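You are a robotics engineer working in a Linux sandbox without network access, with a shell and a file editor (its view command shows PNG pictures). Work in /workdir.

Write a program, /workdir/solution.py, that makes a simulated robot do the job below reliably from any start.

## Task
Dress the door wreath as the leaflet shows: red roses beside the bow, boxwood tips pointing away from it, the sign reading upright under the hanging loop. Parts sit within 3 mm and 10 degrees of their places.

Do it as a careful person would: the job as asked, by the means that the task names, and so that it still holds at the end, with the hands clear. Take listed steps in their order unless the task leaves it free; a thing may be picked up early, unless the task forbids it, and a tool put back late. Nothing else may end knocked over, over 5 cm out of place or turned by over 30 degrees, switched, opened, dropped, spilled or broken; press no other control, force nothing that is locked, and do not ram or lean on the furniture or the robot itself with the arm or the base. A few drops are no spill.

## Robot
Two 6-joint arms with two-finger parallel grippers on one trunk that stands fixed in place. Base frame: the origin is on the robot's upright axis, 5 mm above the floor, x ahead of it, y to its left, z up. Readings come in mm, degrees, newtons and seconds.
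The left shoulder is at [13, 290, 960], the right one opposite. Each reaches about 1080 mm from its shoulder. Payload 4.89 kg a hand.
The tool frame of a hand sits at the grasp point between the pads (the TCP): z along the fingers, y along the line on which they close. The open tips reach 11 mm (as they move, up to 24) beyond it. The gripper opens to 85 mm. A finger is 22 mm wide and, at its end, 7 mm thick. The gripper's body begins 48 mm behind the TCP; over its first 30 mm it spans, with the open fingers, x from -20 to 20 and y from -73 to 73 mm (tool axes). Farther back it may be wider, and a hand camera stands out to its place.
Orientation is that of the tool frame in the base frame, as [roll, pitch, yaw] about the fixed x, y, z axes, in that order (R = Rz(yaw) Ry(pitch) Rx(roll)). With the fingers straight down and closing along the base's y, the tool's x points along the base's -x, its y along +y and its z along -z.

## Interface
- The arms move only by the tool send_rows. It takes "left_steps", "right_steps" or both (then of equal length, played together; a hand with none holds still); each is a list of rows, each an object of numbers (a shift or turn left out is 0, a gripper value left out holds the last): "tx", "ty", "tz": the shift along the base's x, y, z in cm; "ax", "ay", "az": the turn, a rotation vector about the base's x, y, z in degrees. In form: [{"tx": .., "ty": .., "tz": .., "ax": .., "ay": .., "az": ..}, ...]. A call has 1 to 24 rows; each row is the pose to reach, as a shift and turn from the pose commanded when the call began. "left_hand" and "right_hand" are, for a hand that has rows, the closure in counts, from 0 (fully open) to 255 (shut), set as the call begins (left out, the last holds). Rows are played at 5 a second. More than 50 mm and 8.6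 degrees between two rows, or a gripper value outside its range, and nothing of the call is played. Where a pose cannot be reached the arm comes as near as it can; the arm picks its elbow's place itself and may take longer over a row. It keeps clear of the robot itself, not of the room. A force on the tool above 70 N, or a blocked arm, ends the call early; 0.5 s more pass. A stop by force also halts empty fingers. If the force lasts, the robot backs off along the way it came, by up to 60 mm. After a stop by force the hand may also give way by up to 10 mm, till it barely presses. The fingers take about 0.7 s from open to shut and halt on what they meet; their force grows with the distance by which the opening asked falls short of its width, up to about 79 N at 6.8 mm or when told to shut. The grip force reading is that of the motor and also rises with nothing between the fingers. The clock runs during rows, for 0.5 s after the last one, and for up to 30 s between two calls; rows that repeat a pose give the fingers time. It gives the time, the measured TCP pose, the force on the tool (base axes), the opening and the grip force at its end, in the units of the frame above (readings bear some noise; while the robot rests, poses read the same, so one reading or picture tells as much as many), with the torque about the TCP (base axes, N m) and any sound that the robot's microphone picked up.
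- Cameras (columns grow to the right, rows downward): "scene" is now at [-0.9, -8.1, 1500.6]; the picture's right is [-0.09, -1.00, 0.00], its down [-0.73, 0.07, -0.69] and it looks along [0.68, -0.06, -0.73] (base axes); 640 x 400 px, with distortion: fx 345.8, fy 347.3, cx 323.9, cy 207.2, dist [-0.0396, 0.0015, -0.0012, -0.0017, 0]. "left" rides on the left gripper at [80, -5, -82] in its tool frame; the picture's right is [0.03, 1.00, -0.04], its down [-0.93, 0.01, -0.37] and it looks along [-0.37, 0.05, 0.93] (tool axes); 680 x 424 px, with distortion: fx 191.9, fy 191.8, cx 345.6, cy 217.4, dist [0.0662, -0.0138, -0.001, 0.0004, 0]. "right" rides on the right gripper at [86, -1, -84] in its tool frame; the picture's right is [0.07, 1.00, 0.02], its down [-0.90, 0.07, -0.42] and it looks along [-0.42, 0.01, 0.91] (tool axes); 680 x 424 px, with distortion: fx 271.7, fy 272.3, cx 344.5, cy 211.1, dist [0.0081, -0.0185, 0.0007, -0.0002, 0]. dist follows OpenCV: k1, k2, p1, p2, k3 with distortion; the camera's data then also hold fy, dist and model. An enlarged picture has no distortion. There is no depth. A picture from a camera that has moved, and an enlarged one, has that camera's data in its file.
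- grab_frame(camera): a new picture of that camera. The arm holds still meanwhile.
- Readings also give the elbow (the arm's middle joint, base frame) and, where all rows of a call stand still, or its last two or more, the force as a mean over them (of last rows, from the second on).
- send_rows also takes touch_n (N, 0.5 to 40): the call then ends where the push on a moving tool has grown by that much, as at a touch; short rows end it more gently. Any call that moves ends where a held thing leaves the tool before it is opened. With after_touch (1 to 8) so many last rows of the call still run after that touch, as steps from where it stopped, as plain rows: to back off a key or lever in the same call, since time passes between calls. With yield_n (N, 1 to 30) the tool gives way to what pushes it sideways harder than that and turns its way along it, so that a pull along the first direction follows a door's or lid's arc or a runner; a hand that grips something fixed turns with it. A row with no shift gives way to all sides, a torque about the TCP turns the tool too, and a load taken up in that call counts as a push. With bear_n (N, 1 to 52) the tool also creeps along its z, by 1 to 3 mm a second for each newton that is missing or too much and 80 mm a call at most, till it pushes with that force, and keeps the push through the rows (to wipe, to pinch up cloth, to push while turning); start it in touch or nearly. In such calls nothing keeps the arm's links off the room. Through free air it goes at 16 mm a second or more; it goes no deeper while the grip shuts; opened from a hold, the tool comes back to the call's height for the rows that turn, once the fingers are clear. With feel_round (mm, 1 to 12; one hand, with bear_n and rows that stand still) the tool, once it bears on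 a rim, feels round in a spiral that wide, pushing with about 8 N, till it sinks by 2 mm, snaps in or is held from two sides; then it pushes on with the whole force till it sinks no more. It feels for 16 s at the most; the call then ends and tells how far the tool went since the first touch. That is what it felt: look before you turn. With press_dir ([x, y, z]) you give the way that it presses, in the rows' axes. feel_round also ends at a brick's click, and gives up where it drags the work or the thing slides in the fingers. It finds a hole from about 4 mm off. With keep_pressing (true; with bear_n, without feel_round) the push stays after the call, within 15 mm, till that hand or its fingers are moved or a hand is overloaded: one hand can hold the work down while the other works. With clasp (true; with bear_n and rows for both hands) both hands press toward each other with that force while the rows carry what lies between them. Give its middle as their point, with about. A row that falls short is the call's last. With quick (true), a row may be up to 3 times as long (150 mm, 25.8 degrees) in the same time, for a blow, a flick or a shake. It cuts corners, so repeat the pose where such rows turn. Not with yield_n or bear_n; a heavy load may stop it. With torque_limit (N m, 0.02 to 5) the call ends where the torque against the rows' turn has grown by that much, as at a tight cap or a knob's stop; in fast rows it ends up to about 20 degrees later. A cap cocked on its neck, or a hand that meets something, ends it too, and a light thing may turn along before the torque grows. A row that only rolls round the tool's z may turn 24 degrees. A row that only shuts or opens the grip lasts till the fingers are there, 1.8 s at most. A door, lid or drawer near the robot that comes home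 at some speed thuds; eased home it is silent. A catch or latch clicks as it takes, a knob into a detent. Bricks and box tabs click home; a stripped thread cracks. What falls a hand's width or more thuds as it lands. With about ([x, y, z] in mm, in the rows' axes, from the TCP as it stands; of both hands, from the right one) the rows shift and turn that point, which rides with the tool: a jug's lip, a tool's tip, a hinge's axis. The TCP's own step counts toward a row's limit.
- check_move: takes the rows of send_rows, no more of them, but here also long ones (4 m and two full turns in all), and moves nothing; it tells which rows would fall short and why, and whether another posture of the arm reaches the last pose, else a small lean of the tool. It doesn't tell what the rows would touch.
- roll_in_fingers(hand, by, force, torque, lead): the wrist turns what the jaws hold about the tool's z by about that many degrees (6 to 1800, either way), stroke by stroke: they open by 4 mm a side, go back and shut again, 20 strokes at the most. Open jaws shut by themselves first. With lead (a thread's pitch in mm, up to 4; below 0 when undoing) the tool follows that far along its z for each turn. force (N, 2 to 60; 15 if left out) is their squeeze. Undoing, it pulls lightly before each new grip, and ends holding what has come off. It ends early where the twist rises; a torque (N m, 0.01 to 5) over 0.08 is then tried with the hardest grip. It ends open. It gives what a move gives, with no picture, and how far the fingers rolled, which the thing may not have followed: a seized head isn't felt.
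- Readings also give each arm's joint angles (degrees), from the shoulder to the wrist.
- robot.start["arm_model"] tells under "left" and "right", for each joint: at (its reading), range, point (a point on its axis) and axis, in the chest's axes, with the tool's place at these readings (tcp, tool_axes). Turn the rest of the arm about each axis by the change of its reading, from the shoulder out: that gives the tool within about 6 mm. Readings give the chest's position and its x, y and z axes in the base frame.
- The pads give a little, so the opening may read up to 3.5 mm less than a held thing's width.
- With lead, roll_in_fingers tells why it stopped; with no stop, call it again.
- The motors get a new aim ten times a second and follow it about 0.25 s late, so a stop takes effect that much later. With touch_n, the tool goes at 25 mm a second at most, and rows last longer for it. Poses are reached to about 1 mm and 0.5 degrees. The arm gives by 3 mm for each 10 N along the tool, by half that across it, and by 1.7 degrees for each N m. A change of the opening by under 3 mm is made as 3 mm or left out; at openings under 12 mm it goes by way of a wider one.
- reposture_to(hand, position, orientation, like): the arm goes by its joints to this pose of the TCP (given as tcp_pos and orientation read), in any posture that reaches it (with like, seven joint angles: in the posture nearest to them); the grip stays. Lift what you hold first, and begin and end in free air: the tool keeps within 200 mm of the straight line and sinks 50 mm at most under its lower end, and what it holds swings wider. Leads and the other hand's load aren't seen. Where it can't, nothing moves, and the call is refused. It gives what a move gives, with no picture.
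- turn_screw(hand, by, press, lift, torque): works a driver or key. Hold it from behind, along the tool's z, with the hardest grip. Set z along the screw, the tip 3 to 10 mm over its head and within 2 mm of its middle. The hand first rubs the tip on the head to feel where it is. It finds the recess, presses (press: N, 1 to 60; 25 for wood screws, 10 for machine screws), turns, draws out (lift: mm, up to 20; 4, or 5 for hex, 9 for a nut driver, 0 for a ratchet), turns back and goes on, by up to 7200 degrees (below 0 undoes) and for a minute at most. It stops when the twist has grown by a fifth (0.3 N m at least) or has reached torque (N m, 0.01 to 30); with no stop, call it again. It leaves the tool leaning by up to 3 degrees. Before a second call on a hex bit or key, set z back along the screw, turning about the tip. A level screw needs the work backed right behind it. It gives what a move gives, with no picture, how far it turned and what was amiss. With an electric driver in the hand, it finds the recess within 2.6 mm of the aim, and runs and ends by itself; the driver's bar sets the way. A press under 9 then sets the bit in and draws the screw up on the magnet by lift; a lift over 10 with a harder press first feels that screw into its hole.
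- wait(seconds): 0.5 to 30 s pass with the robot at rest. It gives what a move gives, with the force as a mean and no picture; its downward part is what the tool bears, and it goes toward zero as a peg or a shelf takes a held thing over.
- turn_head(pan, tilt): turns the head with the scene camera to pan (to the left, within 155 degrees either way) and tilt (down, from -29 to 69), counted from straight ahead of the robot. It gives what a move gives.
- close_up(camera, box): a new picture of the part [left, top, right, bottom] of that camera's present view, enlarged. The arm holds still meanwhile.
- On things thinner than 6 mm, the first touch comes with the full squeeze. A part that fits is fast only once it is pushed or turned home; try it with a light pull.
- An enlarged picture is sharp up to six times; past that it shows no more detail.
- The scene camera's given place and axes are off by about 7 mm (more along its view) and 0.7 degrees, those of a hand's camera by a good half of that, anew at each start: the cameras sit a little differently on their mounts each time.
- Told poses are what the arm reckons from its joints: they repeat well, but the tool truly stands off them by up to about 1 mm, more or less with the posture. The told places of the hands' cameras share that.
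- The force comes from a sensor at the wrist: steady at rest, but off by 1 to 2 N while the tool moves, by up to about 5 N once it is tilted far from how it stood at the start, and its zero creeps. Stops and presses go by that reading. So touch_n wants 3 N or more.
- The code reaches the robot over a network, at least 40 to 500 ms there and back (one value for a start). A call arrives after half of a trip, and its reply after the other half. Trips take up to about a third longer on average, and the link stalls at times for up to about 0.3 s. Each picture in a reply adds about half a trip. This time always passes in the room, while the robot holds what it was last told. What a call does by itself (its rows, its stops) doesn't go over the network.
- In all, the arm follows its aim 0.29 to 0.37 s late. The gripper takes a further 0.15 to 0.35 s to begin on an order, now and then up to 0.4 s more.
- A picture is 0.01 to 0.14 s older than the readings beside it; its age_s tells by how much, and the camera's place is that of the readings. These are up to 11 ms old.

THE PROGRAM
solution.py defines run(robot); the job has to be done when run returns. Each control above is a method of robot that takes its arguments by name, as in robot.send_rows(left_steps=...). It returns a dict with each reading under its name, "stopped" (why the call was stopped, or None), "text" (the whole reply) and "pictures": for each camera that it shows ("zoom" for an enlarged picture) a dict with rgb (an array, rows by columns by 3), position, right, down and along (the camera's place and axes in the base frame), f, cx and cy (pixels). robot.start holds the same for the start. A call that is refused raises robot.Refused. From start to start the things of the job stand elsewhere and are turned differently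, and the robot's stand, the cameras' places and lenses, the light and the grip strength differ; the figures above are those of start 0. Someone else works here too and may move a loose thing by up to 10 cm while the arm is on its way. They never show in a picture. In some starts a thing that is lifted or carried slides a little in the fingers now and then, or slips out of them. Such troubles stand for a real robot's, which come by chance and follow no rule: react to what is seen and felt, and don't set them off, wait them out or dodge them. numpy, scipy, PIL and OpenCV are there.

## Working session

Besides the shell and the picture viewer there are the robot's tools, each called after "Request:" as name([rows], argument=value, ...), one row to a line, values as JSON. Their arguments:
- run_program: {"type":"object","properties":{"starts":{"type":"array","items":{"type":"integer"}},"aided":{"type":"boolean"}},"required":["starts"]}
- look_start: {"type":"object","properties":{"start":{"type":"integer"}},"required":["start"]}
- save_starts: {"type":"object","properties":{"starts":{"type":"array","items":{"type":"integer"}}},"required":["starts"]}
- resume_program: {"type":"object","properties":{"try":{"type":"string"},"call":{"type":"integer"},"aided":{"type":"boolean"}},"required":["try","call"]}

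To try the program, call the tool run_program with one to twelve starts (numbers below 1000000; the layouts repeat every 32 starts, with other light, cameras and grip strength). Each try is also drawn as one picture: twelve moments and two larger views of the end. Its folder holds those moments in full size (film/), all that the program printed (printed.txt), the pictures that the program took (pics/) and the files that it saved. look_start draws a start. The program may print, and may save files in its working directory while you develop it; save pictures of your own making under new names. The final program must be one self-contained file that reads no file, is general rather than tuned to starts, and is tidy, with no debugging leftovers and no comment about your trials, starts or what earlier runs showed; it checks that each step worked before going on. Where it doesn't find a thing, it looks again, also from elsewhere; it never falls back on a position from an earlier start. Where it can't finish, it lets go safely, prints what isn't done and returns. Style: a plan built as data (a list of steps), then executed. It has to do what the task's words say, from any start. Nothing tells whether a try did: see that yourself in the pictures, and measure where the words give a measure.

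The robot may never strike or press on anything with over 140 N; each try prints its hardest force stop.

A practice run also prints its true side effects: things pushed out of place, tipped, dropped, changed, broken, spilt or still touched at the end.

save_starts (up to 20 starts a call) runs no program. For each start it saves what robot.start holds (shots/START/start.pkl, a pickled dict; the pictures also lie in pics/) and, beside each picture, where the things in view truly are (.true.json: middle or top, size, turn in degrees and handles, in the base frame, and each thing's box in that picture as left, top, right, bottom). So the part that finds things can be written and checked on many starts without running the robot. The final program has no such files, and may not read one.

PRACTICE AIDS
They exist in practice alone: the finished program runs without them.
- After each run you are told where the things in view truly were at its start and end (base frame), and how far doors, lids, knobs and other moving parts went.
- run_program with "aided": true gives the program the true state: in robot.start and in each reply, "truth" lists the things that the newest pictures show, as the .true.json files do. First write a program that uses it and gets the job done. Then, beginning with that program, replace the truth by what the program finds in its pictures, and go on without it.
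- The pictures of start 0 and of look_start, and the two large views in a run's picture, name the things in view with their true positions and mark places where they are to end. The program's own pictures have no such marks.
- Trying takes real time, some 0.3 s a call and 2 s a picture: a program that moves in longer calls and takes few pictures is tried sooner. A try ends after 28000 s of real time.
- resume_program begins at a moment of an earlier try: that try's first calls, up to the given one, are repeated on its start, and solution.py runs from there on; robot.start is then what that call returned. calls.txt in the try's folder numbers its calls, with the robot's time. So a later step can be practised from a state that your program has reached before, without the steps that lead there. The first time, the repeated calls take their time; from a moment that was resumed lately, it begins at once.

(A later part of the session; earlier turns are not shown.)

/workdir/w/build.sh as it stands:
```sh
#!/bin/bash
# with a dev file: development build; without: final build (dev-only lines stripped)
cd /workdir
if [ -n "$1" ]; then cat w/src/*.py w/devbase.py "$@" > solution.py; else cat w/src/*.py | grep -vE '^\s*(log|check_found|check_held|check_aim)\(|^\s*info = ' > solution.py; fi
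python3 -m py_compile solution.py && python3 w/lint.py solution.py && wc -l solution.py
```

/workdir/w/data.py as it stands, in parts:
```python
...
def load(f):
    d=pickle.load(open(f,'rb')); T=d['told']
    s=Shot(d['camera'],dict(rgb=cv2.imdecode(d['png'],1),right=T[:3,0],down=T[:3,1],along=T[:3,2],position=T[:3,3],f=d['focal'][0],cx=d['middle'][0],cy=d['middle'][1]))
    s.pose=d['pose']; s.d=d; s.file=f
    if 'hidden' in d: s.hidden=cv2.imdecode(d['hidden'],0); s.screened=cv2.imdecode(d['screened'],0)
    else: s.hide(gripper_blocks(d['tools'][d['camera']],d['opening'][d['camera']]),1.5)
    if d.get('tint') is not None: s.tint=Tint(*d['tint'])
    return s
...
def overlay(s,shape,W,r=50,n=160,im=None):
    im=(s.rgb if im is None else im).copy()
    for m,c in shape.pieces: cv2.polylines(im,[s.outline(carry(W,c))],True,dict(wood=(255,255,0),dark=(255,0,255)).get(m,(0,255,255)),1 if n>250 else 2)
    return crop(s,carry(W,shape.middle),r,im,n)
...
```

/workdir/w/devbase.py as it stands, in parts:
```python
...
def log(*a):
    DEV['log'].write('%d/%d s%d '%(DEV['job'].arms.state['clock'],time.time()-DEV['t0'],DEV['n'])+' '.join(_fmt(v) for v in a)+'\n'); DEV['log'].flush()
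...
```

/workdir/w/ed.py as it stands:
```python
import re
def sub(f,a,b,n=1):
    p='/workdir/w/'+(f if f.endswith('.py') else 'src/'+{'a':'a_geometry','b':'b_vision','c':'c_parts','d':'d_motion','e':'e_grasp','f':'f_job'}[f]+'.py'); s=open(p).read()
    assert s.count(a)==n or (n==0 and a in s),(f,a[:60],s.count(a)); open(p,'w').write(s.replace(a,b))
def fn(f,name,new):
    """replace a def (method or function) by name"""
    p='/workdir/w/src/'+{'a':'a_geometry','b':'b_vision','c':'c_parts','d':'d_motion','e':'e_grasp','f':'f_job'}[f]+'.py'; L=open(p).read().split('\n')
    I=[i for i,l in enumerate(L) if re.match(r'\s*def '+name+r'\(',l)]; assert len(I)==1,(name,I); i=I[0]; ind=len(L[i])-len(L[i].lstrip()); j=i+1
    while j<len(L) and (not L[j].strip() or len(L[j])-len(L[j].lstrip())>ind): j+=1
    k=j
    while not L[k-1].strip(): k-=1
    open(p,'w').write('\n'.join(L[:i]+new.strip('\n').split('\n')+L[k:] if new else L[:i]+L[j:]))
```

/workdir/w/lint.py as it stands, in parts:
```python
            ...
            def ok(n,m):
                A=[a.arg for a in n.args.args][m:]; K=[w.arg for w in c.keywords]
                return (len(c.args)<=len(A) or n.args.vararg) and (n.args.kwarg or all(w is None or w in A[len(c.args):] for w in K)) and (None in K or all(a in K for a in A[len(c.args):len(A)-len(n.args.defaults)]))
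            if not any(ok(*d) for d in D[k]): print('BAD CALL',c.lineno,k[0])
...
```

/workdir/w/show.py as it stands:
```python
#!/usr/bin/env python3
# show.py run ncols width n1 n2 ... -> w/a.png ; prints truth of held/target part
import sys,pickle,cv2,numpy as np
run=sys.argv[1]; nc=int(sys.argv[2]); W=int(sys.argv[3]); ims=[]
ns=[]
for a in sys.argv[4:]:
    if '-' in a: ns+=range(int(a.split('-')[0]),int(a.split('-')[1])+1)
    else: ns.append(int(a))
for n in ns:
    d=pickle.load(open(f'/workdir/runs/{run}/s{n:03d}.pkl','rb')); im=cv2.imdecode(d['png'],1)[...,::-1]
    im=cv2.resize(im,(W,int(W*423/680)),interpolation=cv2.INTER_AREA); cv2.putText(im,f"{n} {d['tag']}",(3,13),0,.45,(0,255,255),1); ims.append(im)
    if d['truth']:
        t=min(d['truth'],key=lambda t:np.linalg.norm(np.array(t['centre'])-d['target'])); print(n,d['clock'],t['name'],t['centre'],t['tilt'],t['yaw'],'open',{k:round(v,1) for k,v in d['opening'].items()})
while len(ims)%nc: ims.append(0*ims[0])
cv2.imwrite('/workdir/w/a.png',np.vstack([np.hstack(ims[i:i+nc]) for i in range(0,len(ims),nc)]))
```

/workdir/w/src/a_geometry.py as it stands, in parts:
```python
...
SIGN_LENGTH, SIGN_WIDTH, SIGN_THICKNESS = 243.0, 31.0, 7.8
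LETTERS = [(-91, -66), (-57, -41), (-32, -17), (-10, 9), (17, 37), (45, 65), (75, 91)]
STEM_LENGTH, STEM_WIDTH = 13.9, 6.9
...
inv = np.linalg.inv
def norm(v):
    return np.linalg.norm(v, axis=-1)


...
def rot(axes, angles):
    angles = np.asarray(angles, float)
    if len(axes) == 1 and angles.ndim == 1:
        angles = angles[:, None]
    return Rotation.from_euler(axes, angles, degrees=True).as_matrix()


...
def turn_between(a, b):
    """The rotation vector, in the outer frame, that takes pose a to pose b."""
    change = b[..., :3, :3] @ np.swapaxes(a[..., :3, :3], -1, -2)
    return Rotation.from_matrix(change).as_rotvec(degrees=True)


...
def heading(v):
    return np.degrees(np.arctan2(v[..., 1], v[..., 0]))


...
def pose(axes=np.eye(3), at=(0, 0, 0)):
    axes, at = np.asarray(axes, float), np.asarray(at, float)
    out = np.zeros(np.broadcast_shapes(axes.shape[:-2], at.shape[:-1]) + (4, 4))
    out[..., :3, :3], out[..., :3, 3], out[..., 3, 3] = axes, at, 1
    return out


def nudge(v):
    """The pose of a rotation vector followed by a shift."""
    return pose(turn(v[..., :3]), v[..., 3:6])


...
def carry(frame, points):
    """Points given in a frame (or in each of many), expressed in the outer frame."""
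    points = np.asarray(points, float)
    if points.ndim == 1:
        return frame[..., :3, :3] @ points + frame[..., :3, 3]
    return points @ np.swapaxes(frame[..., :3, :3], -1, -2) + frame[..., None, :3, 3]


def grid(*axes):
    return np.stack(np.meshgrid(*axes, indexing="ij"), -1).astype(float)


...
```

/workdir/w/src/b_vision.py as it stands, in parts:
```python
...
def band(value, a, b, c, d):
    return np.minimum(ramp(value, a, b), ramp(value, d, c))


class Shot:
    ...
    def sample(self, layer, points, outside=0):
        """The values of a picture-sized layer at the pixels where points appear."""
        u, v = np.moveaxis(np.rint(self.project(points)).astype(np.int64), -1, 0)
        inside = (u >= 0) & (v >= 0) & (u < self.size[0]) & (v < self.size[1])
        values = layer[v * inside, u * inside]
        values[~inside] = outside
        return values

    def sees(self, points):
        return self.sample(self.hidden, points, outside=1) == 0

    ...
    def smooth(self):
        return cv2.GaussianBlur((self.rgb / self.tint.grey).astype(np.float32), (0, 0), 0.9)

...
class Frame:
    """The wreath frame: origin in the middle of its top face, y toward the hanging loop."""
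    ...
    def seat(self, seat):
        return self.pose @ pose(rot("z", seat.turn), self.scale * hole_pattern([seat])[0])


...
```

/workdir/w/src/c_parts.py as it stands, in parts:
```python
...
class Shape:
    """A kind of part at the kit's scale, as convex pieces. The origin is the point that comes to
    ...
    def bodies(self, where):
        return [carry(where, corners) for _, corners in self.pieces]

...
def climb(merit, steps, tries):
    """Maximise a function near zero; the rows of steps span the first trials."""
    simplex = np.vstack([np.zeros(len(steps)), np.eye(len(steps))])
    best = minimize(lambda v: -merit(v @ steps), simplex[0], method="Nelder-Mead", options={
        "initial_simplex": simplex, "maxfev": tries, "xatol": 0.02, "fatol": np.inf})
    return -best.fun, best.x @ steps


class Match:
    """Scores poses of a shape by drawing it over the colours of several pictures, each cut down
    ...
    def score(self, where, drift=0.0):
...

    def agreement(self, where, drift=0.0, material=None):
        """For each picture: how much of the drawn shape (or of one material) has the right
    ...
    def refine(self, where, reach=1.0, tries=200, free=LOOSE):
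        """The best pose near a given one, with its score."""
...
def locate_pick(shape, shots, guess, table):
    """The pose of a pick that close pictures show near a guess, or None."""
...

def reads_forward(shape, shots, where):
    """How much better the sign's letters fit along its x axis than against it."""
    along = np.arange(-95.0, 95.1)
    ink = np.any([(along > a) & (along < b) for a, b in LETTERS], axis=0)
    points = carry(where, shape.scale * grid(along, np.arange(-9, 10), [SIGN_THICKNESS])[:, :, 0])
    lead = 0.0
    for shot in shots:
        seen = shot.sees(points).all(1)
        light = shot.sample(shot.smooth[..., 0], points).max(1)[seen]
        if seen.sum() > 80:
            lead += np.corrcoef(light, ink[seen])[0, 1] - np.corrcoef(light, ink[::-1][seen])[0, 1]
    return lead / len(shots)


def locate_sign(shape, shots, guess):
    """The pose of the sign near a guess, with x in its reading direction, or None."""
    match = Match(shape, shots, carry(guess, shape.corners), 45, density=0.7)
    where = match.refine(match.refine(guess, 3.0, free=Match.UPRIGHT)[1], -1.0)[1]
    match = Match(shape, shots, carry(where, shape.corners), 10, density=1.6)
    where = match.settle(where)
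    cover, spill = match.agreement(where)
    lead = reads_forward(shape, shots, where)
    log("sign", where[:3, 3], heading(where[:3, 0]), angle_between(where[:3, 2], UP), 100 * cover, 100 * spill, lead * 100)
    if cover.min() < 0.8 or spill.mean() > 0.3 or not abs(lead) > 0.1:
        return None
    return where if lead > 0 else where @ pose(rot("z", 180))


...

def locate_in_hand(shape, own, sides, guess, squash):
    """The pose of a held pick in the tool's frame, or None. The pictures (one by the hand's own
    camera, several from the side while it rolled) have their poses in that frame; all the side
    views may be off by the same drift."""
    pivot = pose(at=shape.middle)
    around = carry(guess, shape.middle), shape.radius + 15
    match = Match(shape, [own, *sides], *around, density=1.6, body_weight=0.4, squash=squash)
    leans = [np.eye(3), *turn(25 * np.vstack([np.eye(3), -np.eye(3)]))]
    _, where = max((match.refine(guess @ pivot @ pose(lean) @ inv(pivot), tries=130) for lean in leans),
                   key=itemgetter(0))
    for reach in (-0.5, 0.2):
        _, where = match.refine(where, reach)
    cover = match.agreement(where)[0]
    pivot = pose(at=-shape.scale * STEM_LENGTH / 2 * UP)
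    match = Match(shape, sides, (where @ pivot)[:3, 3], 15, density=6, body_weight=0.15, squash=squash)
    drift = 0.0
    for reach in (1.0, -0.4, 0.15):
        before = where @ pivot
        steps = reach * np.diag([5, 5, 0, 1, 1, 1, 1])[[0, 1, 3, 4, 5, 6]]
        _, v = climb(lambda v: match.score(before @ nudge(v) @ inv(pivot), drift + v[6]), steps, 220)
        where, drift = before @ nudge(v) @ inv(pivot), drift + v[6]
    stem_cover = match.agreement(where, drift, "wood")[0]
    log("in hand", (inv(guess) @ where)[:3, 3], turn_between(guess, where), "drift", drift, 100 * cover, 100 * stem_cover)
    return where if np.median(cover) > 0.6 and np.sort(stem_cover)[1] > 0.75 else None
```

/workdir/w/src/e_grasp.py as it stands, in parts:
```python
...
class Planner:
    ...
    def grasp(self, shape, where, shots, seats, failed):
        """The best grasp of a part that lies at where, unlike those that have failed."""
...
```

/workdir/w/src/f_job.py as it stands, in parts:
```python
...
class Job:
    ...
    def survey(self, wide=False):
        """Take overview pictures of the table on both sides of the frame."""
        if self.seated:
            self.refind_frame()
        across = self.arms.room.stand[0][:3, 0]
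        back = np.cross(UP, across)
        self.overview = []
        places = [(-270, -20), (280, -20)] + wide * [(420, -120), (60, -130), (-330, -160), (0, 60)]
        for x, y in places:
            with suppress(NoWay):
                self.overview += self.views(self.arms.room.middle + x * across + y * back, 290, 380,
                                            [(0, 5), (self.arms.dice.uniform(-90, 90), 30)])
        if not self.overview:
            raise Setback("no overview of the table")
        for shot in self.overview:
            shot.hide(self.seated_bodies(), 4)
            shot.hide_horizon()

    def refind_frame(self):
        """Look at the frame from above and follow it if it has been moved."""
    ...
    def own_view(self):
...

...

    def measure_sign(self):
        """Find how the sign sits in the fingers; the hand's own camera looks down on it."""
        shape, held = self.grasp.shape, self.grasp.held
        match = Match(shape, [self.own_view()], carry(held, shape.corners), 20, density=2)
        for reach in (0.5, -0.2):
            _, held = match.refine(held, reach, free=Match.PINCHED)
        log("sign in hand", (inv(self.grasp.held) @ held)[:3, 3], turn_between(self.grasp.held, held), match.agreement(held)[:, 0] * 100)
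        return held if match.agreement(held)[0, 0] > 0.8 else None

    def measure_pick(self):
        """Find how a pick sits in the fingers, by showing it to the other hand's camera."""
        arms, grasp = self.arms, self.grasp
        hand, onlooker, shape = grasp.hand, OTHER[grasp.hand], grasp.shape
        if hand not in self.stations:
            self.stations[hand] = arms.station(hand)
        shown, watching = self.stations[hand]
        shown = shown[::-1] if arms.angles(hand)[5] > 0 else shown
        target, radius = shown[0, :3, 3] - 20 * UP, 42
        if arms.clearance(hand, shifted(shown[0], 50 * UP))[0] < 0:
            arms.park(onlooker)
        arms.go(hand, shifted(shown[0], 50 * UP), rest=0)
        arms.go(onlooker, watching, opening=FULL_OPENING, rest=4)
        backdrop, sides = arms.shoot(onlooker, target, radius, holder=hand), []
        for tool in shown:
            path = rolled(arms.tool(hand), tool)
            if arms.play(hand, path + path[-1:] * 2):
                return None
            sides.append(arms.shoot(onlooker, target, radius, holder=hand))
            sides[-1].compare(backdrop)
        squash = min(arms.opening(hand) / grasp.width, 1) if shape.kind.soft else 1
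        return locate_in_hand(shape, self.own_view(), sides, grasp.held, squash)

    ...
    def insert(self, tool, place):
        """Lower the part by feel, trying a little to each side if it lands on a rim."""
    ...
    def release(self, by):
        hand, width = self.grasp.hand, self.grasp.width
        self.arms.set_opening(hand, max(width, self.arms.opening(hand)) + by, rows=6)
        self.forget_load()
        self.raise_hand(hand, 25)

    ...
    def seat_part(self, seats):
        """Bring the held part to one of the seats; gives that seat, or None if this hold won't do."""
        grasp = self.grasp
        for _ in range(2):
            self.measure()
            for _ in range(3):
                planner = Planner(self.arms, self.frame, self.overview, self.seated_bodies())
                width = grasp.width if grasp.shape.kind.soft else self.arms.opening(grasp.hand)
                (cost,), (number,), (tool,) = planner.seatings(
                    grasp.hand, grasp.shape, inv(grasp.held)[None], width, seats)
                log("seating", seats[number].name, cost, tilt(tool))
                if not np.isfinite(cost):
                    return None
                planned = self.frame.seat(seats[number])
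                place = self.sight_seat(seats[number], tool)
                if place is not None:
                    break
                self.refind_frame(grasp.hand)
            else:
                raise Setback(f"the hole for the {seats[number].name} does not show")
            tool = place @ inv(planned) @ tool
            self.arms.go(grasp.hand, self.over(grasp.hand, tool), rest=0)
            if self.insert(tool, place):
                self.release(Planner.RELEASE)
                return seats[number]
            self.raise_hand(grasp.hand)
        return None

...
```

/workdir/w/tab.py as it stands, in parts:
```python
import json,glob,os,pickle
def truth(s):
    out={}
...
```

```bash
cd /workdir/w; export OMP_NUM_THREADS=1; python3 - <<'E'
from ed import *
sub('a','LETTERS = [(-91, -66), (-57, -41), (-32, -17), (-10, 9), (17, 37), (45, 65), (75, 91)]','LETTERS = [(-91.2, -66.1), (-57.5, -41.6), (-32.4, -18.0), (-9.7, 8.0), (16.8, 36.3), (45.4, 65.4),\n           (75.0, 90.8)]')
fn('c','reads_forward','''
def lettering(shape, shot, where):
    """How well the light and dark along the sign fit its letters, from -1 to 1."""
    along = np.arange(-96.0, 96.1, 0.5)
    ink = np.sum([band(along, a - 0.7, a + 0.7, b - 0.7, b + 0.7) for a, b in LETTERS], axis=0)
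    points = carry(where, shape.scale * grid(along, np.arange(-9, 10), [SIGN_THICKNESS])[:, :, 0])
    seen = (shot.sees(points) & (shot.sample(shot.screened, points) == 0)).all(1)
    light = shot.sample(shot.smooth[..., 0], points).max(1)[seen]
    return np.corrcoef(light, ink[seen])[0, 1] if seen.sum() > 120 else 0.0
''')
sub('c','''    lead = reads_forward(shape, shots, where)
''','''    reverse = where @ pose(rot("z", 180))
    lead = np.mean([lettering(shape, shot, where) - lettering(shape, shot, reverse) for shot in shots])
''')
sub('c','''    return where if lead > 0 else where @ pose(rot("z", 180))
''','''    return where if lead > 0 else reverse


def sign_in_hand(shape, shot, held):
    """The pose of the held sign in the tool's frame, from the hand's own picture, or None."""
    match = Match(shape, [shot], carry(held, shape.corners), 25, density=2)
    area, held = match.refine(held, 0.5, free=Match.PINCHED)

    def merit(where):
        return match.score(where) / max(area, 1) + 0.2 * lettering(shape, shot, where)

    held = max(held @ pose(at=np.arange(-15, 16)[:, None] * (1, 0, 0)), key=merit)
    for reach in (1.0, -0.4):
        steps = reach * np.diag([0, 1, 0.5, 1, 1, 1])[Match.PINCHED]
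        held = held @ nudge(climb(lambda v: merit(held @ nudge(v)), steps, 200)[1])
    log("letters", lettering(shape, shot, held) * 100)
    return held if match.agreement(held)[0, 0] > 0.8 and lettering(shape, shot, held) > 0.6 else None
''')
sub('c','def locate_in_hand(','def pick_in_hand(');sub('f','locate_in_hand(','pick_in_hand(')
fn('f','measure_sign','''
    def measure_sign(self):
        """Find how the sign sits in the fingers; the hand's own camera looks down on it."""
        return sign_in_hand(self.grasp.shape, self.own_view(), self.grasp.held)
''')
sub('f',', rows=6)',')'); sub('f','self.refind_frame(grasp.hand)','self.refind_frame()')
sub('lint.py',"w in A[len(c.args):] for","w in A[len(c.args):]+[a.arg for a in n.args.kwonlyargs] for")
E
cd ..; cat > /tmp/t.py <<'E'
import sys; sys.path.insert(0,'w')
import data; from data import *
data.log=lambda *a:print(*a,end=' ')
for r in sorted(glob.glob('runs/013_*')):
    s=[x for x in map(load,sorted(glob.glob(r+'/s0*.pkl'))[-3:]) if x.d['tag']=='own_view'][0]; k=s.d['frame'][1]; H=s.d['grasp']['held']
    t=time.time();W=sign_in_hand(Shape('sign',k),s,H); print((inv(H)@W)[:3,3],turn_between(H,W),round(time.time()-t,1))
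E
python3 /tmp/t.py; w/build.sh w/dev_full.py
```

```text
letters 87.68124573560777 [0.1 0.  0.6] [-0.  -0.9  0. ] 0.4
letters 83.86448188986968 [-0.3 -0.3  0.4] [ 0.  -0.4 -0.1] 0.3
letters 86.38202448351153 [ 1.3 -0.3 -0.9] [-0.  -1.5  0.1] 0.4
letters 83.89150048103777 [ 0.3 -0.3  0.4] [ 0.  -0.9 -0.1] 0.3
letters 85.40957432710621 [ 1.2 -0.4  0.9] [ 0.  -0.2  0.1] 0.4
letters 85.48441619718716 [-0.5  0.3 -0.2] [-0.  -1.5  0.4] 0.4
2179 solution.py
```

Request:
run_program(starts=[3,8,9,2,14,25], aided=true)

```text
start 3: the program ran to its end; ended at 1556 s after 786 calls; force stops 0; side effects: none; picture: runs/014_start3/film.png
truly, at the start (base frame, mm): plywood wreath frame middle [659.0, -242.0, 759.0], turned -72.0 degrees; boxwood pick middle [690.0, -518.0, 761.0], turned -124.0 degrees; boxwood pick middle [409.0, -168.0, 768.0], turned -100.0 degrees; boxwood pick middle [801.0, -419.0, 771.0], turned 47.0 degrees; boxwood pick middle [512.0, -80.0, 771.0], turned 46.0 degrees; red felt rose middle [975.0, -495.0, 760.0], turned 151.0 degrees; red felt rose middle [687.0, 8.0, 760.0], turned -140.0 degrees; cream felt rose middle [926.0, -364.0, 771.0], turned 0.0 degrees; cream felt rose middle [536.0, -6.0, 767.0], turned 14.0 degrees; berry pick middle [845.0, -371.0, 770.0], turned -43.0 degrees; berry pick middle [833.0, -642.0, 762.0], turned 113.0 degrees; velvet bow pick middle [836.0, -528.0, 771.0], turned 47.0 degrees; welcome sign middle [456.0, 6.0, 765.0], turned -146.0 degrees; left pick board middle [487.0, -38.0, 755.0], turned -44.0 degrees; right pick board middle [844.0, -441.0, 755.0], turned -43.0 degrees; door wreath leaflet middle [912.0, -48.0, 874.0], turned -50.0 degrees
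truly, at the end (base frame, mm): plywood wreath frame middle [656.0, -240.0, 759.0], turned -71.0 degrees; boxwood pick middle [627.0, -347.0, 766.0], turned -10.0 degrees; boxwood pick middle [724.0, -307.0, 766.0], turned 54.0 degrees; boxwood pick middle [568.0, -173.0, 766.0], turned 48.0 degrees; boxwood pick middle [669.0, -146.0, 766.0], turned -14.0 degrees; red felt rose middle [543.0, -215.0, 764.0], turned -3.0 degrees; red felt rose middle [581.0, -328.0, 764.0], turned -95.0 degrees; cream felt rose middle [744.0, -230.0, 764.0], turned 56.0 degrees; cream felt rose middle [732.0, -194.0, 764.0], turned 40.0 degrees; berry pick middle [743.0, -265.0, 765.0], turned -29.0 degrees; berry pick middle [710.0, -167.0, 765.0], turned 101.0 degrees; velvet bow pick middle [532.0, -283.0, 766.0], turned -71.0 degrees; welcome sign middle [648.0, -243.0, 765.0], turned -71.0 degrees
The wreath is dressed.
seated 12 real 1426 cpu 84 pics 265

start 8: the program ran to its end; ended at 1233 s after 699 calls; force stops 0; side effects: none; picture: runs/014_start8/film.png
truly, at the start (base frame, mm): plywood wreath frame middle [694.0, -186.0, 749.0], turned -33.0 degrees; boxwood pick middle [719.0, -416.0, 762.0], turned 30.0 degrees; boxwood pick middle [434.0, -153.0, 751.0], turned -153.0 degrees; boxwood pick middle [792.0, -374.0, 762.0], turned 30.0 degrees; boxwood pick middle [554.0, -41.0, 762.0], turned 36.0 degrees; red felt rose middle [860.0, -532.0, 750.0], turned -109.0 degrees; red felt rose middle [671.0, 66.0, 760.0], turned 173.0 degrees; cream felt rose middle [902.0, -312.0, 759.0], turned 21.0 degrees; cream felt rose middle [609.0, -1.0, 759.0], turned 178.0 degrees; berry pick middle [808.0, -433.0, 759.0], turned 81.0 degrees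; berry pick middle [915.0, -494.0, 752.0], turned 51.0 degrees; velvet bow pick middle [978.0, -433.0, 762.0], turned -56.0 degrees; welcome sign middle [507.0, 55.0, 756.0], turned -155.0 degrees; left pick board middle [536.0, 7.0, 744.0], turned -54.0 degrees; right pick board middle [828.0, -410.0, 744.0], turned -60.0 degrees
truly, at the end (base frame, mm): plywood wreath frame middle [691.0, -185.0, 749.0], turned -33.0 degrees; boxwood pick middle [639.0, -99.0, 757.0], turned 23.0 degrees; boxwood pick middle [574.0, -188.0, 757.0], turned 83.0 degrees; boxwood pick middle [791.0, -196.0, 757.0], turned 91.0 degrees; boxwood pick middle [737.0, -292.0, 757.0], turned 29.0 degrees; red felt rose middle [582.0, -239.0, 754.0], turned -139.0 degrees; red felt rose middle [688.0, -306.0, 754.0], turned 29.0 degrees; cream felt rose middle [722.0, -98.0, 754.0], turned 23.0 degrees; cream felt rose middle [756.0, -120.0, 754.0], turned 101.0 degrees; berry pick middle [687.0, -90.0, 756.0], turned 159.0 degrees; berry pick middle [779.0, -149.0, 756.0], turned 155.0 degrees; velvet bow pick middle [616.0, -301.0, 756.0], turned -34.0 degrees; welcome sign middle [686.0, -193.0, 755.0], turned -33.0 degrees
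The wreath is dressed.
seated 12 real 1190 cpu 84 pics 239

start 9: the program ran to its end; ended at 1274 s after 620 calls; force stops 0; side effects: none; picture: runs/014_start9/film.png
truly, at the start (base frame, mm): plywood wreath frame middle [753.0, -22.0, 748.0], turned -29.0 degrees; boxwood pick middle [777.0, -350.0, 752.0], turned -8.0 degrees; boxwood pick middle [487.0, 42.0, 762.0], turned 17.0 degrees; boxwood pick middle [858.0, -200.0, 761.0], turned 26.0 degrees; boxwood pick middle [591.0, 111.0, 761.0], turned 33.0 degrees; red felt rose middle [1027.0, -319.0, 750.0], turned -80.0 degrees; red felt rose middle [736.0, 176.0, 760.0], turned 57.0 degrees; cream felt rose middle [970.0, -144.0, 759.0], turned -9.0 degrees; cream felt rose middle [648.0, 147.0, 759.0], turned -23.0 degrees; berry pick middle [918.0, -170.0, 760.0], turned -134.0 degrees; berry pick middle [991.0, -266.0, 758.0], turned -63.0 degrees; velvet bow pick middle [902.0, -379.0, 752.0], turned -162.0 degrees; welcome sign middle [537.0, 206.0, 755.0], turned -151.0 degrees; right pick board middle [892.0, -238.0, 744.0], turned -64.0 degrees; left pick board middle [576.0, 159.0, 744.0], turned -57.0 degrees
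truly, at the end (base frame, mm): plywood wreath frame middle [753.0, -24.0, 748.0], turned -29.0 degrees; boxwood pick middle [639.0, -33.0, 756.0], turned 89.0 degrees; boxwood pick middle [805.0, -127.0, 756.0], turned 35.0 degrees; boxwood pick middle [852.0, -29.0, 756.0], turned 94.0 degrees; boxwood pick middle [698.0, 58.0, 756.0], turned 27.0 degrees; red felt rose middle [757.0, -144.0, 754.0], turned 68.0 degrees; red felt rose middle [649.0, -84.0, 754.0], turned 25.0 degrees; cream felt rose middle [815.0, 44.0, 754.0], turned -35.0 degrees; cream felt rose middle [780.0, 64.0, 754.0], turned -36.0 degrees; berry pick middle [745.0, 69.0, 755.0], turned -135.0 degrees; berry pick middle [838.0, 17.0, 755.0], turned -72.0 degrees; velvet bow pick middle [687.0, -143.0, 756.0], turned -29.0 degrees; welcome sign middle [749.0, -32.0, 755.0], turned -29.0 degrees
The wreath is dressed.
seated 12 real 1199 cpu 69 pics 207

start 2: the program ran to its end; ended at 1576 s after 819 calls; force stops 0; side effects: wreath spray0 on the floor; picture: runs/014_start2/film.png
truly, at the start (base frame, mm): plywood wreath frame middle [686.0, -167.0, 756.0], turned -52.0 degrees; boxwood pick middle [695.0, -451.0, 759.0], turned -77.0 degrees; boxwood pick middle [449.0, -106.0, 769.0], turned 39.0 degrees; boxwood pick middle [822.0, -351.0, 769.0], turned 42.0 degrees; boxwood pick middle [516.0, -52.0, 769.0], turned 39.0 degrees; red felt rose middle [957.0, -392.0, 761.0], turned 79.0 degrees; red felt rose middle [629.0, 132.0, 758.0], turned -135.0 degrees; cream felt rose middle [855.0, -201.0, 758.0], turned -71.0 degrees; cream felt rose middle [571.0, -8.0, 767.0], turned -166.0 degrees; berry pick middle [768.0, -478.0, 766.0], turned -174.0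 degrees; berry pick middle [1055.0, -384.0, 759.0], turned -22.0 degrees; velvet bow pick middle [933.0, -524.0, 760.0], turned -174.0 degrees; welcome sign middle [471.0, 43.0, 763.0], turned -142.0 degrees; left pick board middle [495.0, -3.0, 751.0], turned -51.0 degrees; door wreath leaflet middle [941.0, -10.0, 870.0], turned -45.0 degrees
truly, at the end (base frame, mm): plywood wreath frame middle [686.0, -167.0, 756.0], turned -52.0 degrees; boxwood pick middle [64.0, -983.0, 18.0], turned 67.0 degrees; boxwood pick middle [780.0, -211.0, 764.0], turned 71.0 degrees; boxwood pick middle [696.0, -286.0, 764.0], turned 10.0 degrees; boxwood pick middle [573.0, -130.0, 764.0], turned 67.0 degrees; red felt rose middle [562.0, -182.0, 762.0], turned 61.0 degrees; red felt rose middle [642.0, -283.0, 762.0], turned 156.0 degrees; cream felt rose middle [855.0, -201.0, 758.0], turned -71.0 degrees; cream felt rose middle [570.0, -8.0, 767.0], turned -166.0 degrees; berry pick middle [768.0, -478.0, 766.0], turned -174.0 degrees; berry pick middle [1055.0, -384.0, 759.0], turned -22.0 degrees; velvet bow pick middle [575.0, -254.0, 764.0], turned -53.0 degrees; welcome sign middle [679.0, -172.0, 762.0], turned -52.0 degrees
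Stopped: no loose boxwood in view. Not done: fit the boxwood, tips away from the bow; fit the berries; fit the cream roses by the loop; check the finished wreath; take the hands away.
seated 7 real 1360 cpu 66 pics 332

start 14: the program ran to its end; ended at 1064 s after 575 calls; force stops 0; side effects: none; picture: runs/014_start14/film.png
truly, at the start (base frame, mm): plywood wreath frame middle [652.0, -65.0, 759.0], turned -49.0 degrees; boxwood pick middle [696.0, -385.0, 761.0], turned -11.0 degrees; boxwood pick middle [418.0, -28.0, 772.0], turned 46.0 degrees; boxwood pick middle [729.0, -231.0, 765.0], turned -112.0 degrees; boxwood pick middle [473.0, 30.0, 772.0], turned 46.0 degrees; red felt rose middle [963.0, -336.0, 761.0], turned -75.0 degrees; red felt rose middle [557.0, 118.0, 769.0], turned -100.0 degrees; cream felt rose middle [821.0, -133.0, 770.0], turned 57.0 degrees; cream felt rose middle [518.0, 77.0, 769.0], turned -146.0 degrees; berry pick middle [859.0, -205.0, 769.0], turned -69.0 degrees; berry pick middle [902.0, -434.0, 762.0], turned -173.0 degrees; velvet bow pick middle [853.0, -392.0, 768.0], turned -29.0 degrees; welcome sign middle [409.0, 113.0, 766.0], turned -113.0 degrees; left pick board middle [448.0, 72.0, 755.0], turned -44.0 degrees; door wreath leaflet middle [867.0, 117.0, 874.0], turned -46.0 degrees
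truly, at the end (base frame, mm): plywood wreath frame middle [649.0, -67.0, 759.0], turned -49.0 degrees; boxwood pick middle [696.0, -385.0, 761.0], turned -11.0 degrees; boxwood pick middle [418.0, -28.0, 772.0], turned 46.0 degrees; boxwood pick middle [729.0, -231.0, 765.0], turned -112.0 degrees; boxwood pick middle [473.0, 30.0, 772.0], turned 46.0 degrees; red felt rose middle [535.0, -87.0, 765.0], turned -105.0 degrees; red felt rose middle [519.0, 148.0, 768.0], turned -20.0 degrees; cream felt rose middle [821.0, -130.0, 770.0], turned 57.0 degrees; cream felt rose middle [518.0, 77.0, 769.0], turned -146.0 degrees; berry pick middle [859.0, -201.0, 769.0], turned -69.0 degrees; berry pick middle [902.0, -434.0, 762.0], turned -173.0 degrees; velvet bow pick middle [549.0, -153.0, 767.0], turned -50.0 degrees; welcome sign middle [643.0, -72.0, 765.0], turned -49.0 degrees
Stopped: the red has to be taken another way. Not done: fit the red roses beside the bow; fit the boxwood, tips away from the bow; fit the berries; fit the cream roses by the loop; check the finished wreath; take the hands away.
seated 3 real 1047 cpu 97 pics 168

start 25: the program ran to its end; ended at 1445 s after 803 calls; force stops 0; side effects: none; picture: runs/014_start25/film.png
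truly, at the start (base frame, mm): plywood wreath frame middle [665.0, -128.0, 760.0], turned -51.0 degrees; boxwood pick middle [669.0, -406.0, 769.0], turned -103.0 degrees; boxwood pick middle [373.0, -52.0, 763.0], turned -180.0 degrees; boxwood pick middle [761.0, -302.0, 774.0], turned 33.0 degrees; boxwood pick middle [514.0, 40.0, 774.0], turned 42.0 degrees; red felt rose middle [963.0, -369.0, 762.0], turned 4.0 degrees; red felt rose middle [589.0, 167.0, 769.0], turned 27.0 degrees; cream felt rose middle [840.0, -203.0, 767.0], turned -66.0 degrees; cream felt rose middle [571.0, 81.0, 771.0], turned -15.0 degrees; berry pick middle [864.0, -260.0, 768.0], turned -120.0 degrees; berry pick middle [866.0, -406.0, 774.0], turned 38.0 degrees; velvet bow pick middle [790.0, -507.0, 764.0], turned 12.0 degrees; welcome sign middle [459.0, 132.0, 768.0], turned -143.0 degrees; left pick board middle [495.0, 90.0, 756.0], turned -54.0 degrees; right pick board middle [804.0, -334.0, 756.0], turned -51.0 degrees; door wreath leaflet middle [876.0, 61.0, 867.0], turned -49.0 degrees
truly, at the end (base frame, mm): plywood wreath frame middle [666.0, -127.0, 760.0], turned -50.0 degrees; boxwood pick middle [762.0, -169.0, 769.0], turned 73.0 degrees; boxwood pick middle [549.0, -92.0, 769.0], turned 67.0 degrees; boxwood pick middle [643.0, -24.0, 769.0], turned 5.0 degrees; boxwood pick middle [678.0, -247.0, 769.0], turned 12.0 degrees; red felt rose middle [623.0, -247.0, 766.0], turned -42.0 degrees; red felt rose middle [540.0, -145.0, 766.0], turned -15.0 degrees; cream felt rose middle [726.0, -50.0, 766.0], turned -6.0 degrees; cream felt rose middle [753.0, -82.0, 766.0], turned -16.0 degrees; berry pick middle [765.0, -118.0, 768.0], turned -81.0 degrees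; berry pick middle [693.0, -31.0, 768.0], turned 59.0 degrees; velvet bow pick middle [554.0, -218.0, 768.0], turned -51.0 degrees; welcome sign middle [659.0, -132.0, 766.0], turned -50.0 degrees; small dish middle [755.0, -926.0, 877.0], turned 142.0 degrees
The wreath is dressed.
seated 12 real 1395 cpu 91 pics 254
```

```bash
cd /workdir; for r in 3 8 9 2 14 25; do echo == $r; grep -hE "SETBACK|stopped|SOUND" runs/014_start$r/log.txt | cut -c1-110; done
```

```text
== 3
584/526 s104 SETBACK the boxwood is no longer where it was seen
696/634 s116 stopped  the held thing left the tool;
715/648 s122 SETBACK the boxwood slipped out of the fingers
1386/1281 s229 SETBACK the cream has to be taken another way
== 8
355/341 s67 SETBACK the red has to be taken another way
422/409 s78 SETBACK the red has to be taken another way
590/568 s112 SETBACK the lower left boxwood does not sit right
== 9
== 2
815/767 s128 stopped  the held thing left the tool;
817/767 s128 SETBACK stopped in row 5 (right hand): the held thing left the tool; the commanded pose is now th
898/835 s151 SETBACK no loose boxwood in view
967/889 s169 SETBACK no loose boxwood in view
1040/950 s187 SETBACK no loose boxwood in view
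1103/1000 s205 SETBACK no loose boxwood in view
1170/1050 s223 SETBACK no loose boxwood in view
1170/1050 s223 STEP SETBACK no loose boxwood in view
1234/1100 s241 SETBACK no loose boxwood in view
1300/1149 s259 SETBACK no loose boxwood in view
1369/1203 s277 SETBACK no loose boxwood in view
1411/1236 s288 SETBACK the right arm fell short of its goal
1505/1308 s314 SETBACK no loose boxwood in view
1568/1356 s332 SETBACK no loose boxwood in view
1568/1356 s332 STEP SETBACK no loose boxwood in view
== 14
273/272 s52 SETBACK the red has to be taken another way
329/333 s63 SETBACK the red has to be taken another way
401/406 s74 SETBACK the red has to be taken another way
476/478 s85 SETBACK the red has to be taken another way
538/542 s96 SETBACK the red has to be taken another way
584/584 s101 SETBACK the red has to be taken another way
584/584 s101 STEP SETBACK the red has to be taken another way
646/650 s112 SETBACK the red has to be taken another way
710/714 s123 SETBACK the red has to be taken another way
832/834 s143 SETBACK the red has to be taken another way
880/880 s148 SETBACK the red has to be taken another way
924/923 s153 SETBACK the red has to be taken another way
970/965 s158 SETBACK the red has to be taken another way
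1014/1002 s163 SETBACK the red has to be taken another way
1060/1044 s168 SETBACK the red has to be taken another way
1060/1044 s168 STEP SETBACK the red has to be taken another way
== 25
87/74 s21 stopped  the held thing left the tool;
90/75 s21 SETBACK the sign did not come along
383/368 s71 SETBACK the red has to be taken another way
946/938 s165 stopped  the held thing left the tool;
950/938 s165 SETBACK stopped in row 7 (right hand): the held thing left the tool; the commanded pose is now th
1175/1144 s205 SETBACK the berry has to be taken another way
```

```bash
cd /workdir; cat > w/lg <<'E'
#!/bin/bash
# lg run from to [regex]
awk -F/ -v a=$2 -v b=$3 '$1>=a && $1<=b' /workdir/runs/$1/log.txt | grep -E "${4:-.}" | sed -E 's#^([0-9]+)/[0-9]+#\1#; s/-0\.0/0/g; s/\.0\b//g' | tr -s ' ' | cut -c1-150
E
chmod +x w/lg; w/lg 014_start14 205 480 'locate|true|grasp|rest|seating|grip|feel'; echo; w/lg 014_start2 760 830
```

```text
227 s45 locate red [963 -336 758] 0 [96 96 96 96] [0 0 0 0]
227 s45 true found [0 0.4 -0.4] tilt 0 0 
227 s45 grasp right 13.4 [4.8 10.8 0 8.5 2] tilt 48 hold 48 32.2 45.2 True
238 s46 feel [0 0.4 -0.1] [-0.1 -0.7 0.6] None
240 s46 grip 32.2 23.5 15.2 [-0.1 -0.4 3.2]
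255 s52 true held [0.2 -0.1 1.5] tilt 48.1 49 
255 s52 seating left red rose inf 48.2
255 s52 rest 3.8 [657 -272 780] tilt 46 lean 2.3
269 s52 feel [0.5 0.4 1.7] [-0.4 0.7 1.8] the force on the tool changed
285 s56 locate red [630 -266 755] 41.5 [90 95 98 98] [0 0 0 0]
285 s56 true found [0.1 -1.3 -0.6] tilt 41.5 41 
285 s56 grasp right 11.4 [2.9 14.5 0 8.5 2] tilt 6.5 hold 48 32.2 45.2 True
294 s57 feel [0.5 0.2 0.4] [0.7 0.3 0.4] None
297 s57 grip 32.2 23.5 14.3 [0.2 -0.5 2.5]
311 s63 true held [0.5 -0.2 1.7] tilt 47.7 48 
311 s63 seating left red rose inf 47.8
311 s63 rest 5.3 [329 132 779] tilt 46.3 lean 1.7
324 s63 feel [-0.4 0.1 1.9] [0.4 -0.1 1.4] the force on the tool changed
346 s67 locate red [309 134 758] 0 [97 95 95 95] [0 0 0 0]
346 s67 true found [-0.1 -1.1 -0.6] tilt 0 0 
346 s67 grasp right 13.3 [4.8 10.6 0 8.5 2] tilt 48 hold 48 32.2 45.2 True
357 s68 feel [0.8 0.7 -0.2] [0.7 -0.3 1.5] None
360 s68 grip 32.2 23.5 15.1 [1.4 -0.3 4.5]
378 s74 true held [-0.4 0.3 1.7] tilt 48.9 49 
378 s74 seating left red rose inf 49.1
378 s74 rest 5.8 [519 286 779] tilt 50 lean 0.9
397 s74 feel [0.2 0.1 1.7] [0 -0.3 2.4] the force on the tool changed
419 s78 locate red [504 300 758] 0 [96 95 97 95] [0 0 0 0.5]
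419 s78 true found [0.3 -0.2 -0.3] tilt 0 0 
419 s78 grasp right 13.3 [4.8 11 0 8.5 2] tilt 48 hold 48 32.2 45.2 True
436 s79 feel [1 -0.3 0.3] [0.7 0 1.1] None
438 s79 grip 32.2 23.5 13.8 [1.5 0.4 4]
455 s85 true held [-0.2 0.1 1.6] tilt 47.9 49 
455 s85 seating left red rose inf 47.6
455 s85 rest 6.3 [373 183 780] tilt 46.3 lean 2
472 s85 feel [-0.6 0.3 1.7] [0.4 -0.3 3.5] None

772 s123 sits upper right boxwood [-0.7 -0.2 1.6] -1.4 0 [80 80 83]
772 s123 guess boxwood [702 -465 766]
789 s127 locate boxwood [694 -447 754] 23.3 [87 88 90 87] [7.9 11.2 10.1 7.4]
789 s127 true found [0.5 0.2 -0.5] tilt 23.3 24 1.3
789 s127 grasp right 4.2 [3.2 3.2 1.1 0.9 2] tilt 4.1 hold 24 48 61 True
796 s128 hover [0.4 0 0] [91 8.2]
803 s128 feel [-0.5 0 0.2] [0.1 1.2 0.9] None
813 s128 grip 48 47.4 21 [0.1 1.1 1.2]
815 s128 stopped the held thing left the tool;
817 s128 SETBACK stopped in row 5 (right hand): the held thing left the tool; the commanded pose is now the measured one
819 s129 frame [0 0.2 0] 0 5
```

```bash
cd /workdir; awk '$2>795 && $2<822' runs/014_start2/calls.txt | tr '\n' ';'; echo; w/show.py 014_start2 3 420 125 127 128 | cut -c1-100; w/lg 014_start3 670 745 'grip|stopp|locate|guess'; w/lg 014_start25 915 990 'grip|stopp|locate|guess|seat'
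```

```text
393 796.8 s send_rows;394 797.1 s close_up;395 798.8 s send_rows;396 800.4 s send_rows;397 803.0 s send_rows;398 808.9 s send_rows;399 810.2 s wait;400 812.1 s send_rows;401 813.4 s wait;402 815.5 s send_rows;403 817.4 s send_rows;404 819.4 s send_rows;405 819.6 s close_up;
125 785.4 boxwood pick [695.0, -451.0, 759.0] 24 -77.0 open {'left': 85.0, 'right': 85.0}
127 796.8 boxwood pick [695.0, -451.0, 759.0] 24 -77.0 open {'left': 85.0, 'right': 61.1}
128 819.4 welcome sign [679.0, -172.0, 762.0] 0 -52.0 open {'left': 85.0, 'right': 85.0}
696 s116 stopped the held thing left the tool;
734 s127 guess boxwood [809 -411 768]
946 s165 stopped the held thing left the tool;
950 s165 SETBACK stopped in row 7 (right hand): the held thing left the tool; the commanded pose is now the measured one
968 s170 guess boxwood [605 -186 759]
987 s174 locate boxwood [618 -197 758] 23.1 [92 83 86 88] [12.7 9.2 7.3 8]
```

View /workdir/w/a.png

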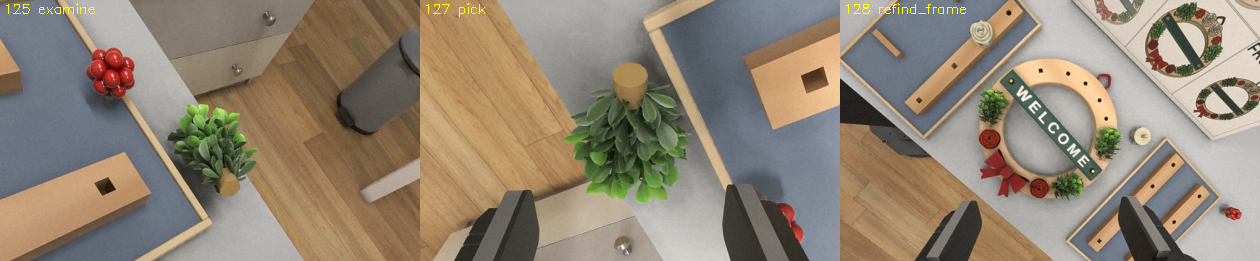

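```bash
cd /workdir; w/lg 014_start3 570 720 'grip|stopp|locate|guess|grasp|feel|hover'; awk '$2>615 && $2<700' runs/014_start3/calls.txt | sed 's/ s send_rows//' | tr '\n' ';'; echo; w/lg 014_start25 860 950 'grip|stopp|locate|guess|grasp|feel|seat';  awk '$2>890 && $2<952' runs/014_start25/calls.txt | sed 's/ s send_rows//'| tr '\n' ';'
```

```text
572 s103 locate boxwood [408 -175 757] 37.4 [76 80 84 88] [14.3 17 21.5 15.3]
572 s103 grasp right 2.6 [1.2 7.7 0 1.3 2] tilt 15 hold 24 44.4 57 True
584 s104 hover [3.2 4.3 0] [73 14.9]
584 s104 guess boxwood [406 -181 765]
604 s108 locate boxwood [408 -175 757] 37.5 [78 81 84 87] [15.7 19.6 21.3 17]
604 s108 grasp right 2.8 [2.3 8.6 0 0.5 2] tilt 25.9 hold 12 44.9 58 True
616 s109 hover [2.6 4.1 0] [72 14.1]
622 s109 feel [0.1 -0.2 0.4] [0.9 0.4 -1.7] None
625 s109 grip 44.9 43.7 17.4 [0.8 0.2 -1.6]
660 s116 feel [0.2 0.3 10.2] [0.5 0.5 0] the force on the tool changed
669 s116 feel [-0.2 -0.1 12] [1.4 -1.3 -0.9] the force on the tool changed
677 s116 feel [0.1 0.2 12.3] [0.7 0.2 -0.4] the force on the tool changed
685 s116 feel [-0.1 0 11.2] [0 -1 -0.6] the force on the tool changed
693 s116 feel [0.1 0.2 12.1] [0.3 -0.6 -0.2] the force on the tool changed
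696 s116 stopped the held thing left the tool;
296 616.4;297 616.8 s close_up;298 618.5;299 620.0;300 622.6;301 624.4;302 625.7 s wait;303 628.1;304 630.3;305 636.0;306 637.6;307 637.9 s close_up;308 639.8;309 640.1 s close_up;310 642.5;311 642.8 s close_up;312 645.1;313 645.4 s close_up;314 647.8;315 648.2 s close_up;316 648.8 s close_up;317 653.5;318 653.8 s close_up;319 655.1;320 657.0;321 658.5;322 660.7;323 662.4;324 664.0;325 665.6;326 667.1;327 669.0;328 670.6;329 672.1;330 673.8;331 675.4;332 677.4;333 678.9;334 680.5;335 682.1;336 683.7;337 685.7;338 687.2;339 688.8;340 690.3;341 691.8;342 693.8;343 695.3;344 696.9;345 699.6;
863 s158 feel [0.8 -0.3 15] [2 0.3 1.4] the force on the tool changed
871 s158 feel [0.2 -0.2 15.8] [1.7 0.5 1.1] the force on the tool changed
878 s158 feel [-0.5 0.2 15.7] [1.3 0.6 1.2] the force on the tool changed
885 s158 feel [-0.1 1 15.2] [0.8 0.3 1.3] the force on the tool changed
904 s164 seating upper right boxwood 0 3.3
910 s165 seat [-0.1 -0.1 0] 0 4 [-0.1 0 0]
916 s165 feel [0.1 -0.5 14.5] [2.3 0.3 1.2] the force on the tool changed
923 s165 feel [-0.5 -0.2 16.3] [2 0.5 1.6] the force on the tool changed
930 s165 feel [0.1 0 15.7] [1.8 0.7 0.9] the force on the tool changed
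935 s165 feel [0.3 0 15.8] [1.3 0.6 1.4] the force on the tool changed
941 s165 feel [0 0.8 14.8] [1.7 1 1.4] the force on the tool changed
946 s165 stopped the held thing left the tool;
950 s165 SETBACK stopped in row 7 (right hand): the held thing left the tool; the commanded pose is now the measured one
500 893.6;501 895.4;502 895.6 s close_up;503 897.2;504 897.4 s close_up;505 899.5;506 899.7 s close_up;507 901.8;508 902.0 s close_up;509 904.0;510 904.2 s close_up;511 904.5 s close_up;512 910.1;513 910.3 s close_up;514 911.4;515 913.2;516 914.5;517 916.4;518 917.8;519 919.1;520 920.5;521 921.9;522 923.6;523 924.9;524 926.3;525 927.7;526 929.1;527 930.9;528 932.3;529 933.7;530 935.4;531 936.8;532 938.1;533 939.5;534 941.3;535 942.7;536 944.1;537 946.0;538 950.0;
```

```bash
cd /workdir; w/lg 014_start3 600 660 'true|in hand|seat'; w/lg 014_start25 780 906 | grep -v '^8[678].*feel'; echo; for r in 3 8 9 2 25; do grep -A1 " seat \[" runs/014_start$r/log.txt | grep feel | sed -E 's/.*feel \[[^ ]+ [^ ]+ ([^]]+)\] \[[^]]*\] *(.).*/\1\2/' | tr '\n' ' '; echo; done
```

```text
604 s108 true found [-2.2 -9.2 -6.4] tilt 37.5 42 4.1
647 s115 in hand [13.6 0.3 -0.7] [24.6 -10.6 -104] drift 0.6 [85 76 90 92 89] [87 98 99 82]
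647 s115 true held [1.2 -0.5 0.2] tilt 20.7 17 -69
647 s115 seating upper right boxwood 2.5 20.1
653 s116 seat [0.2 0 0] -0.2 3 [0 -0.2 0]
783 s140 sits upper left boxwood [-0.2 0.3 1.1] -0.2 0 [84 82 80]
783 s140 guess boxwood [665 -421 770]
800 s144 locate boxwood [668 -410 759] 49.1 [77 79 82 85] [15.8 21.3 9.7 32.6]
800 s144 true found [-3.3 -6.9 -5.1] tilt 49.1 35 -10.7
800 s144 grasp right 3.5 [2.9 8.3 0 0.5 2] tilt 37.2 hold 12 49.4 62 True
805 s145 hover [-0.7 -4.4 0] [85 33.9]
809 s145 feel [0 0.3 0.8] [0.7 -1.7 1.3] None
812 s145 grip 49.4 47.6 18.9 [0.7 -1.8 1.5]
829 s151 in hand [10 1.4 -1.8] [9.5 -7.8 106] drift -0.3 [86 68 87 86 90] [74 70 81 93]
844 s157 in hand [8.8 0.9 -1.5] [16.8 -5.2 121] drift -0.1 [88 92 90 84 64] [99 99 88 50]
844 s157 true held [0.8 -2.3 0.7] tilt 3.5 3 48.6
844 s157 seating upper right boxwood 0 3.6
850 s158 seat [0.1 -0.2 0] 0.1 4 [0.2 0.1 0]
856 s158 feel [0.2 1.1 15.8] [0.9 0.2 1.8] the force on the tool changed
904 s164 in hand [-0.1 -0.4 0] [0 -0.3 -0.2] drift 0 [87 92 91 87 63] [98 98 92 53]
904 s164 true held [0.9 -2.5 0] tilt 3.3 3 48.8
904 s164 seating upper right boxwood 0 3.3

3.5t 4.8t 0.8N 0.4N 2.2t 10.2t 1.3t 3.7t 6.9t 7.6t 1.2N 0.9N 1.1N 0.1N 
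0.8N 2.2t -0.1N -0.6N 2.5t 1.3N 1.4N 0.9N 1.1N 0.3N -0.3N 2.3N 2.4t 
1.0N 1.6N 0.4N -0.6N 2.6t 0.9N 15.0t 3.1t 0.1N 0.7N 0.2N 1.5N 0.2N 
0.2N 1.5N 2.1t 0.6N 15.8t 0.3N 2.3t 1.9t 
1.3N 1.4N -0.5N 0.2N 14.1t 1.8t 3.1t 1.2N 15.8t 14.5t 5.3t 0.5N 0.5N 1.3N 3.2t 
```

```bash
cd /workdir; export OMP_NUM_THREADS=1; cat >> w/data.py <<'E'
def L(run,a,n=1): return [load(f'/workdir/runs/{run}/s{i:03d}.pkl') for i in range(a,a+n)]
def _fmt(v):
    if isinstance(v,(tuple,list,np.ndarray)) and np.ndim(v): return '['+' '.join(_fmt(x) for x in v)+']'
    if isinstance(v,(float,np.floating,np.ndarray)): return ('%.0f' if abs(v)>=50 else '%.1f')%v
    return str(v)
def log(*a): print(*map(_fmt,a))
def seated_of(s):
    F=Frame(*s.d['frame']); return [b for t in (SIGN_SEAT,*HOLES) if t.name in s.d['seated'] for b in Shape(t.kind,F.scale).bodies(F.seat(t))]
def true_of(s,kind,P=None):
    P=s.d['target'] if P is None else P
    return min([t for t in s.d['truth'] if kind in t['name']],key=lambda t:norm(t['centre']-P),default=None)
E
cat > /tmp/t.py <<'E'
import sys; sys.path.insert(0,'w')
import data; from data import *
rows=[]
for run,a in (('014_start3',104),('014_start25',140)):
    S=L(run,a,4); F=Frame(*S[0].d['frame']); sh=Shape('boxwood',F.scale)
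    W=locate_pick(sh,S,pose(at=S[0].d['target']-sh.middle),F.table); print(true_of(S[0],'box'),heading(W[:3,0]))
    rows.append(np.hstack([overlay(s,sh,W,55,300) for s in S]))
cv2.imwrite('w/a.png',np.vstack(rows))
E
python3 /tmp/t.py
```

```text
locate boxwood [408 -175 757] 37.5 [78 81 84 87] [15.7 19.6 21.3 17.0]
{'name': 'boxwood pick', 'centre': [409.0, -168.0, 768.0], 'size': [60.0, 45.0, 38.0], 'yaw': -100.0, 'tilt': 42, 'foot_top_z': [734.0, 802.0]} 84.13048517261522
locate boxwood [668 -410 759] 49.1 [77 79 82 85] [15.8 21.3 9.7 32.6]
{'name': 'boxwood pick', 'centre': [669.0, -406.0, 769.0], 'size': [66.0, 50.0, 41.0], 'yaw': -103.0, 'tilt': 35, 'foot_top_z': [730.0, 808.0]} 66.27596821653927
```

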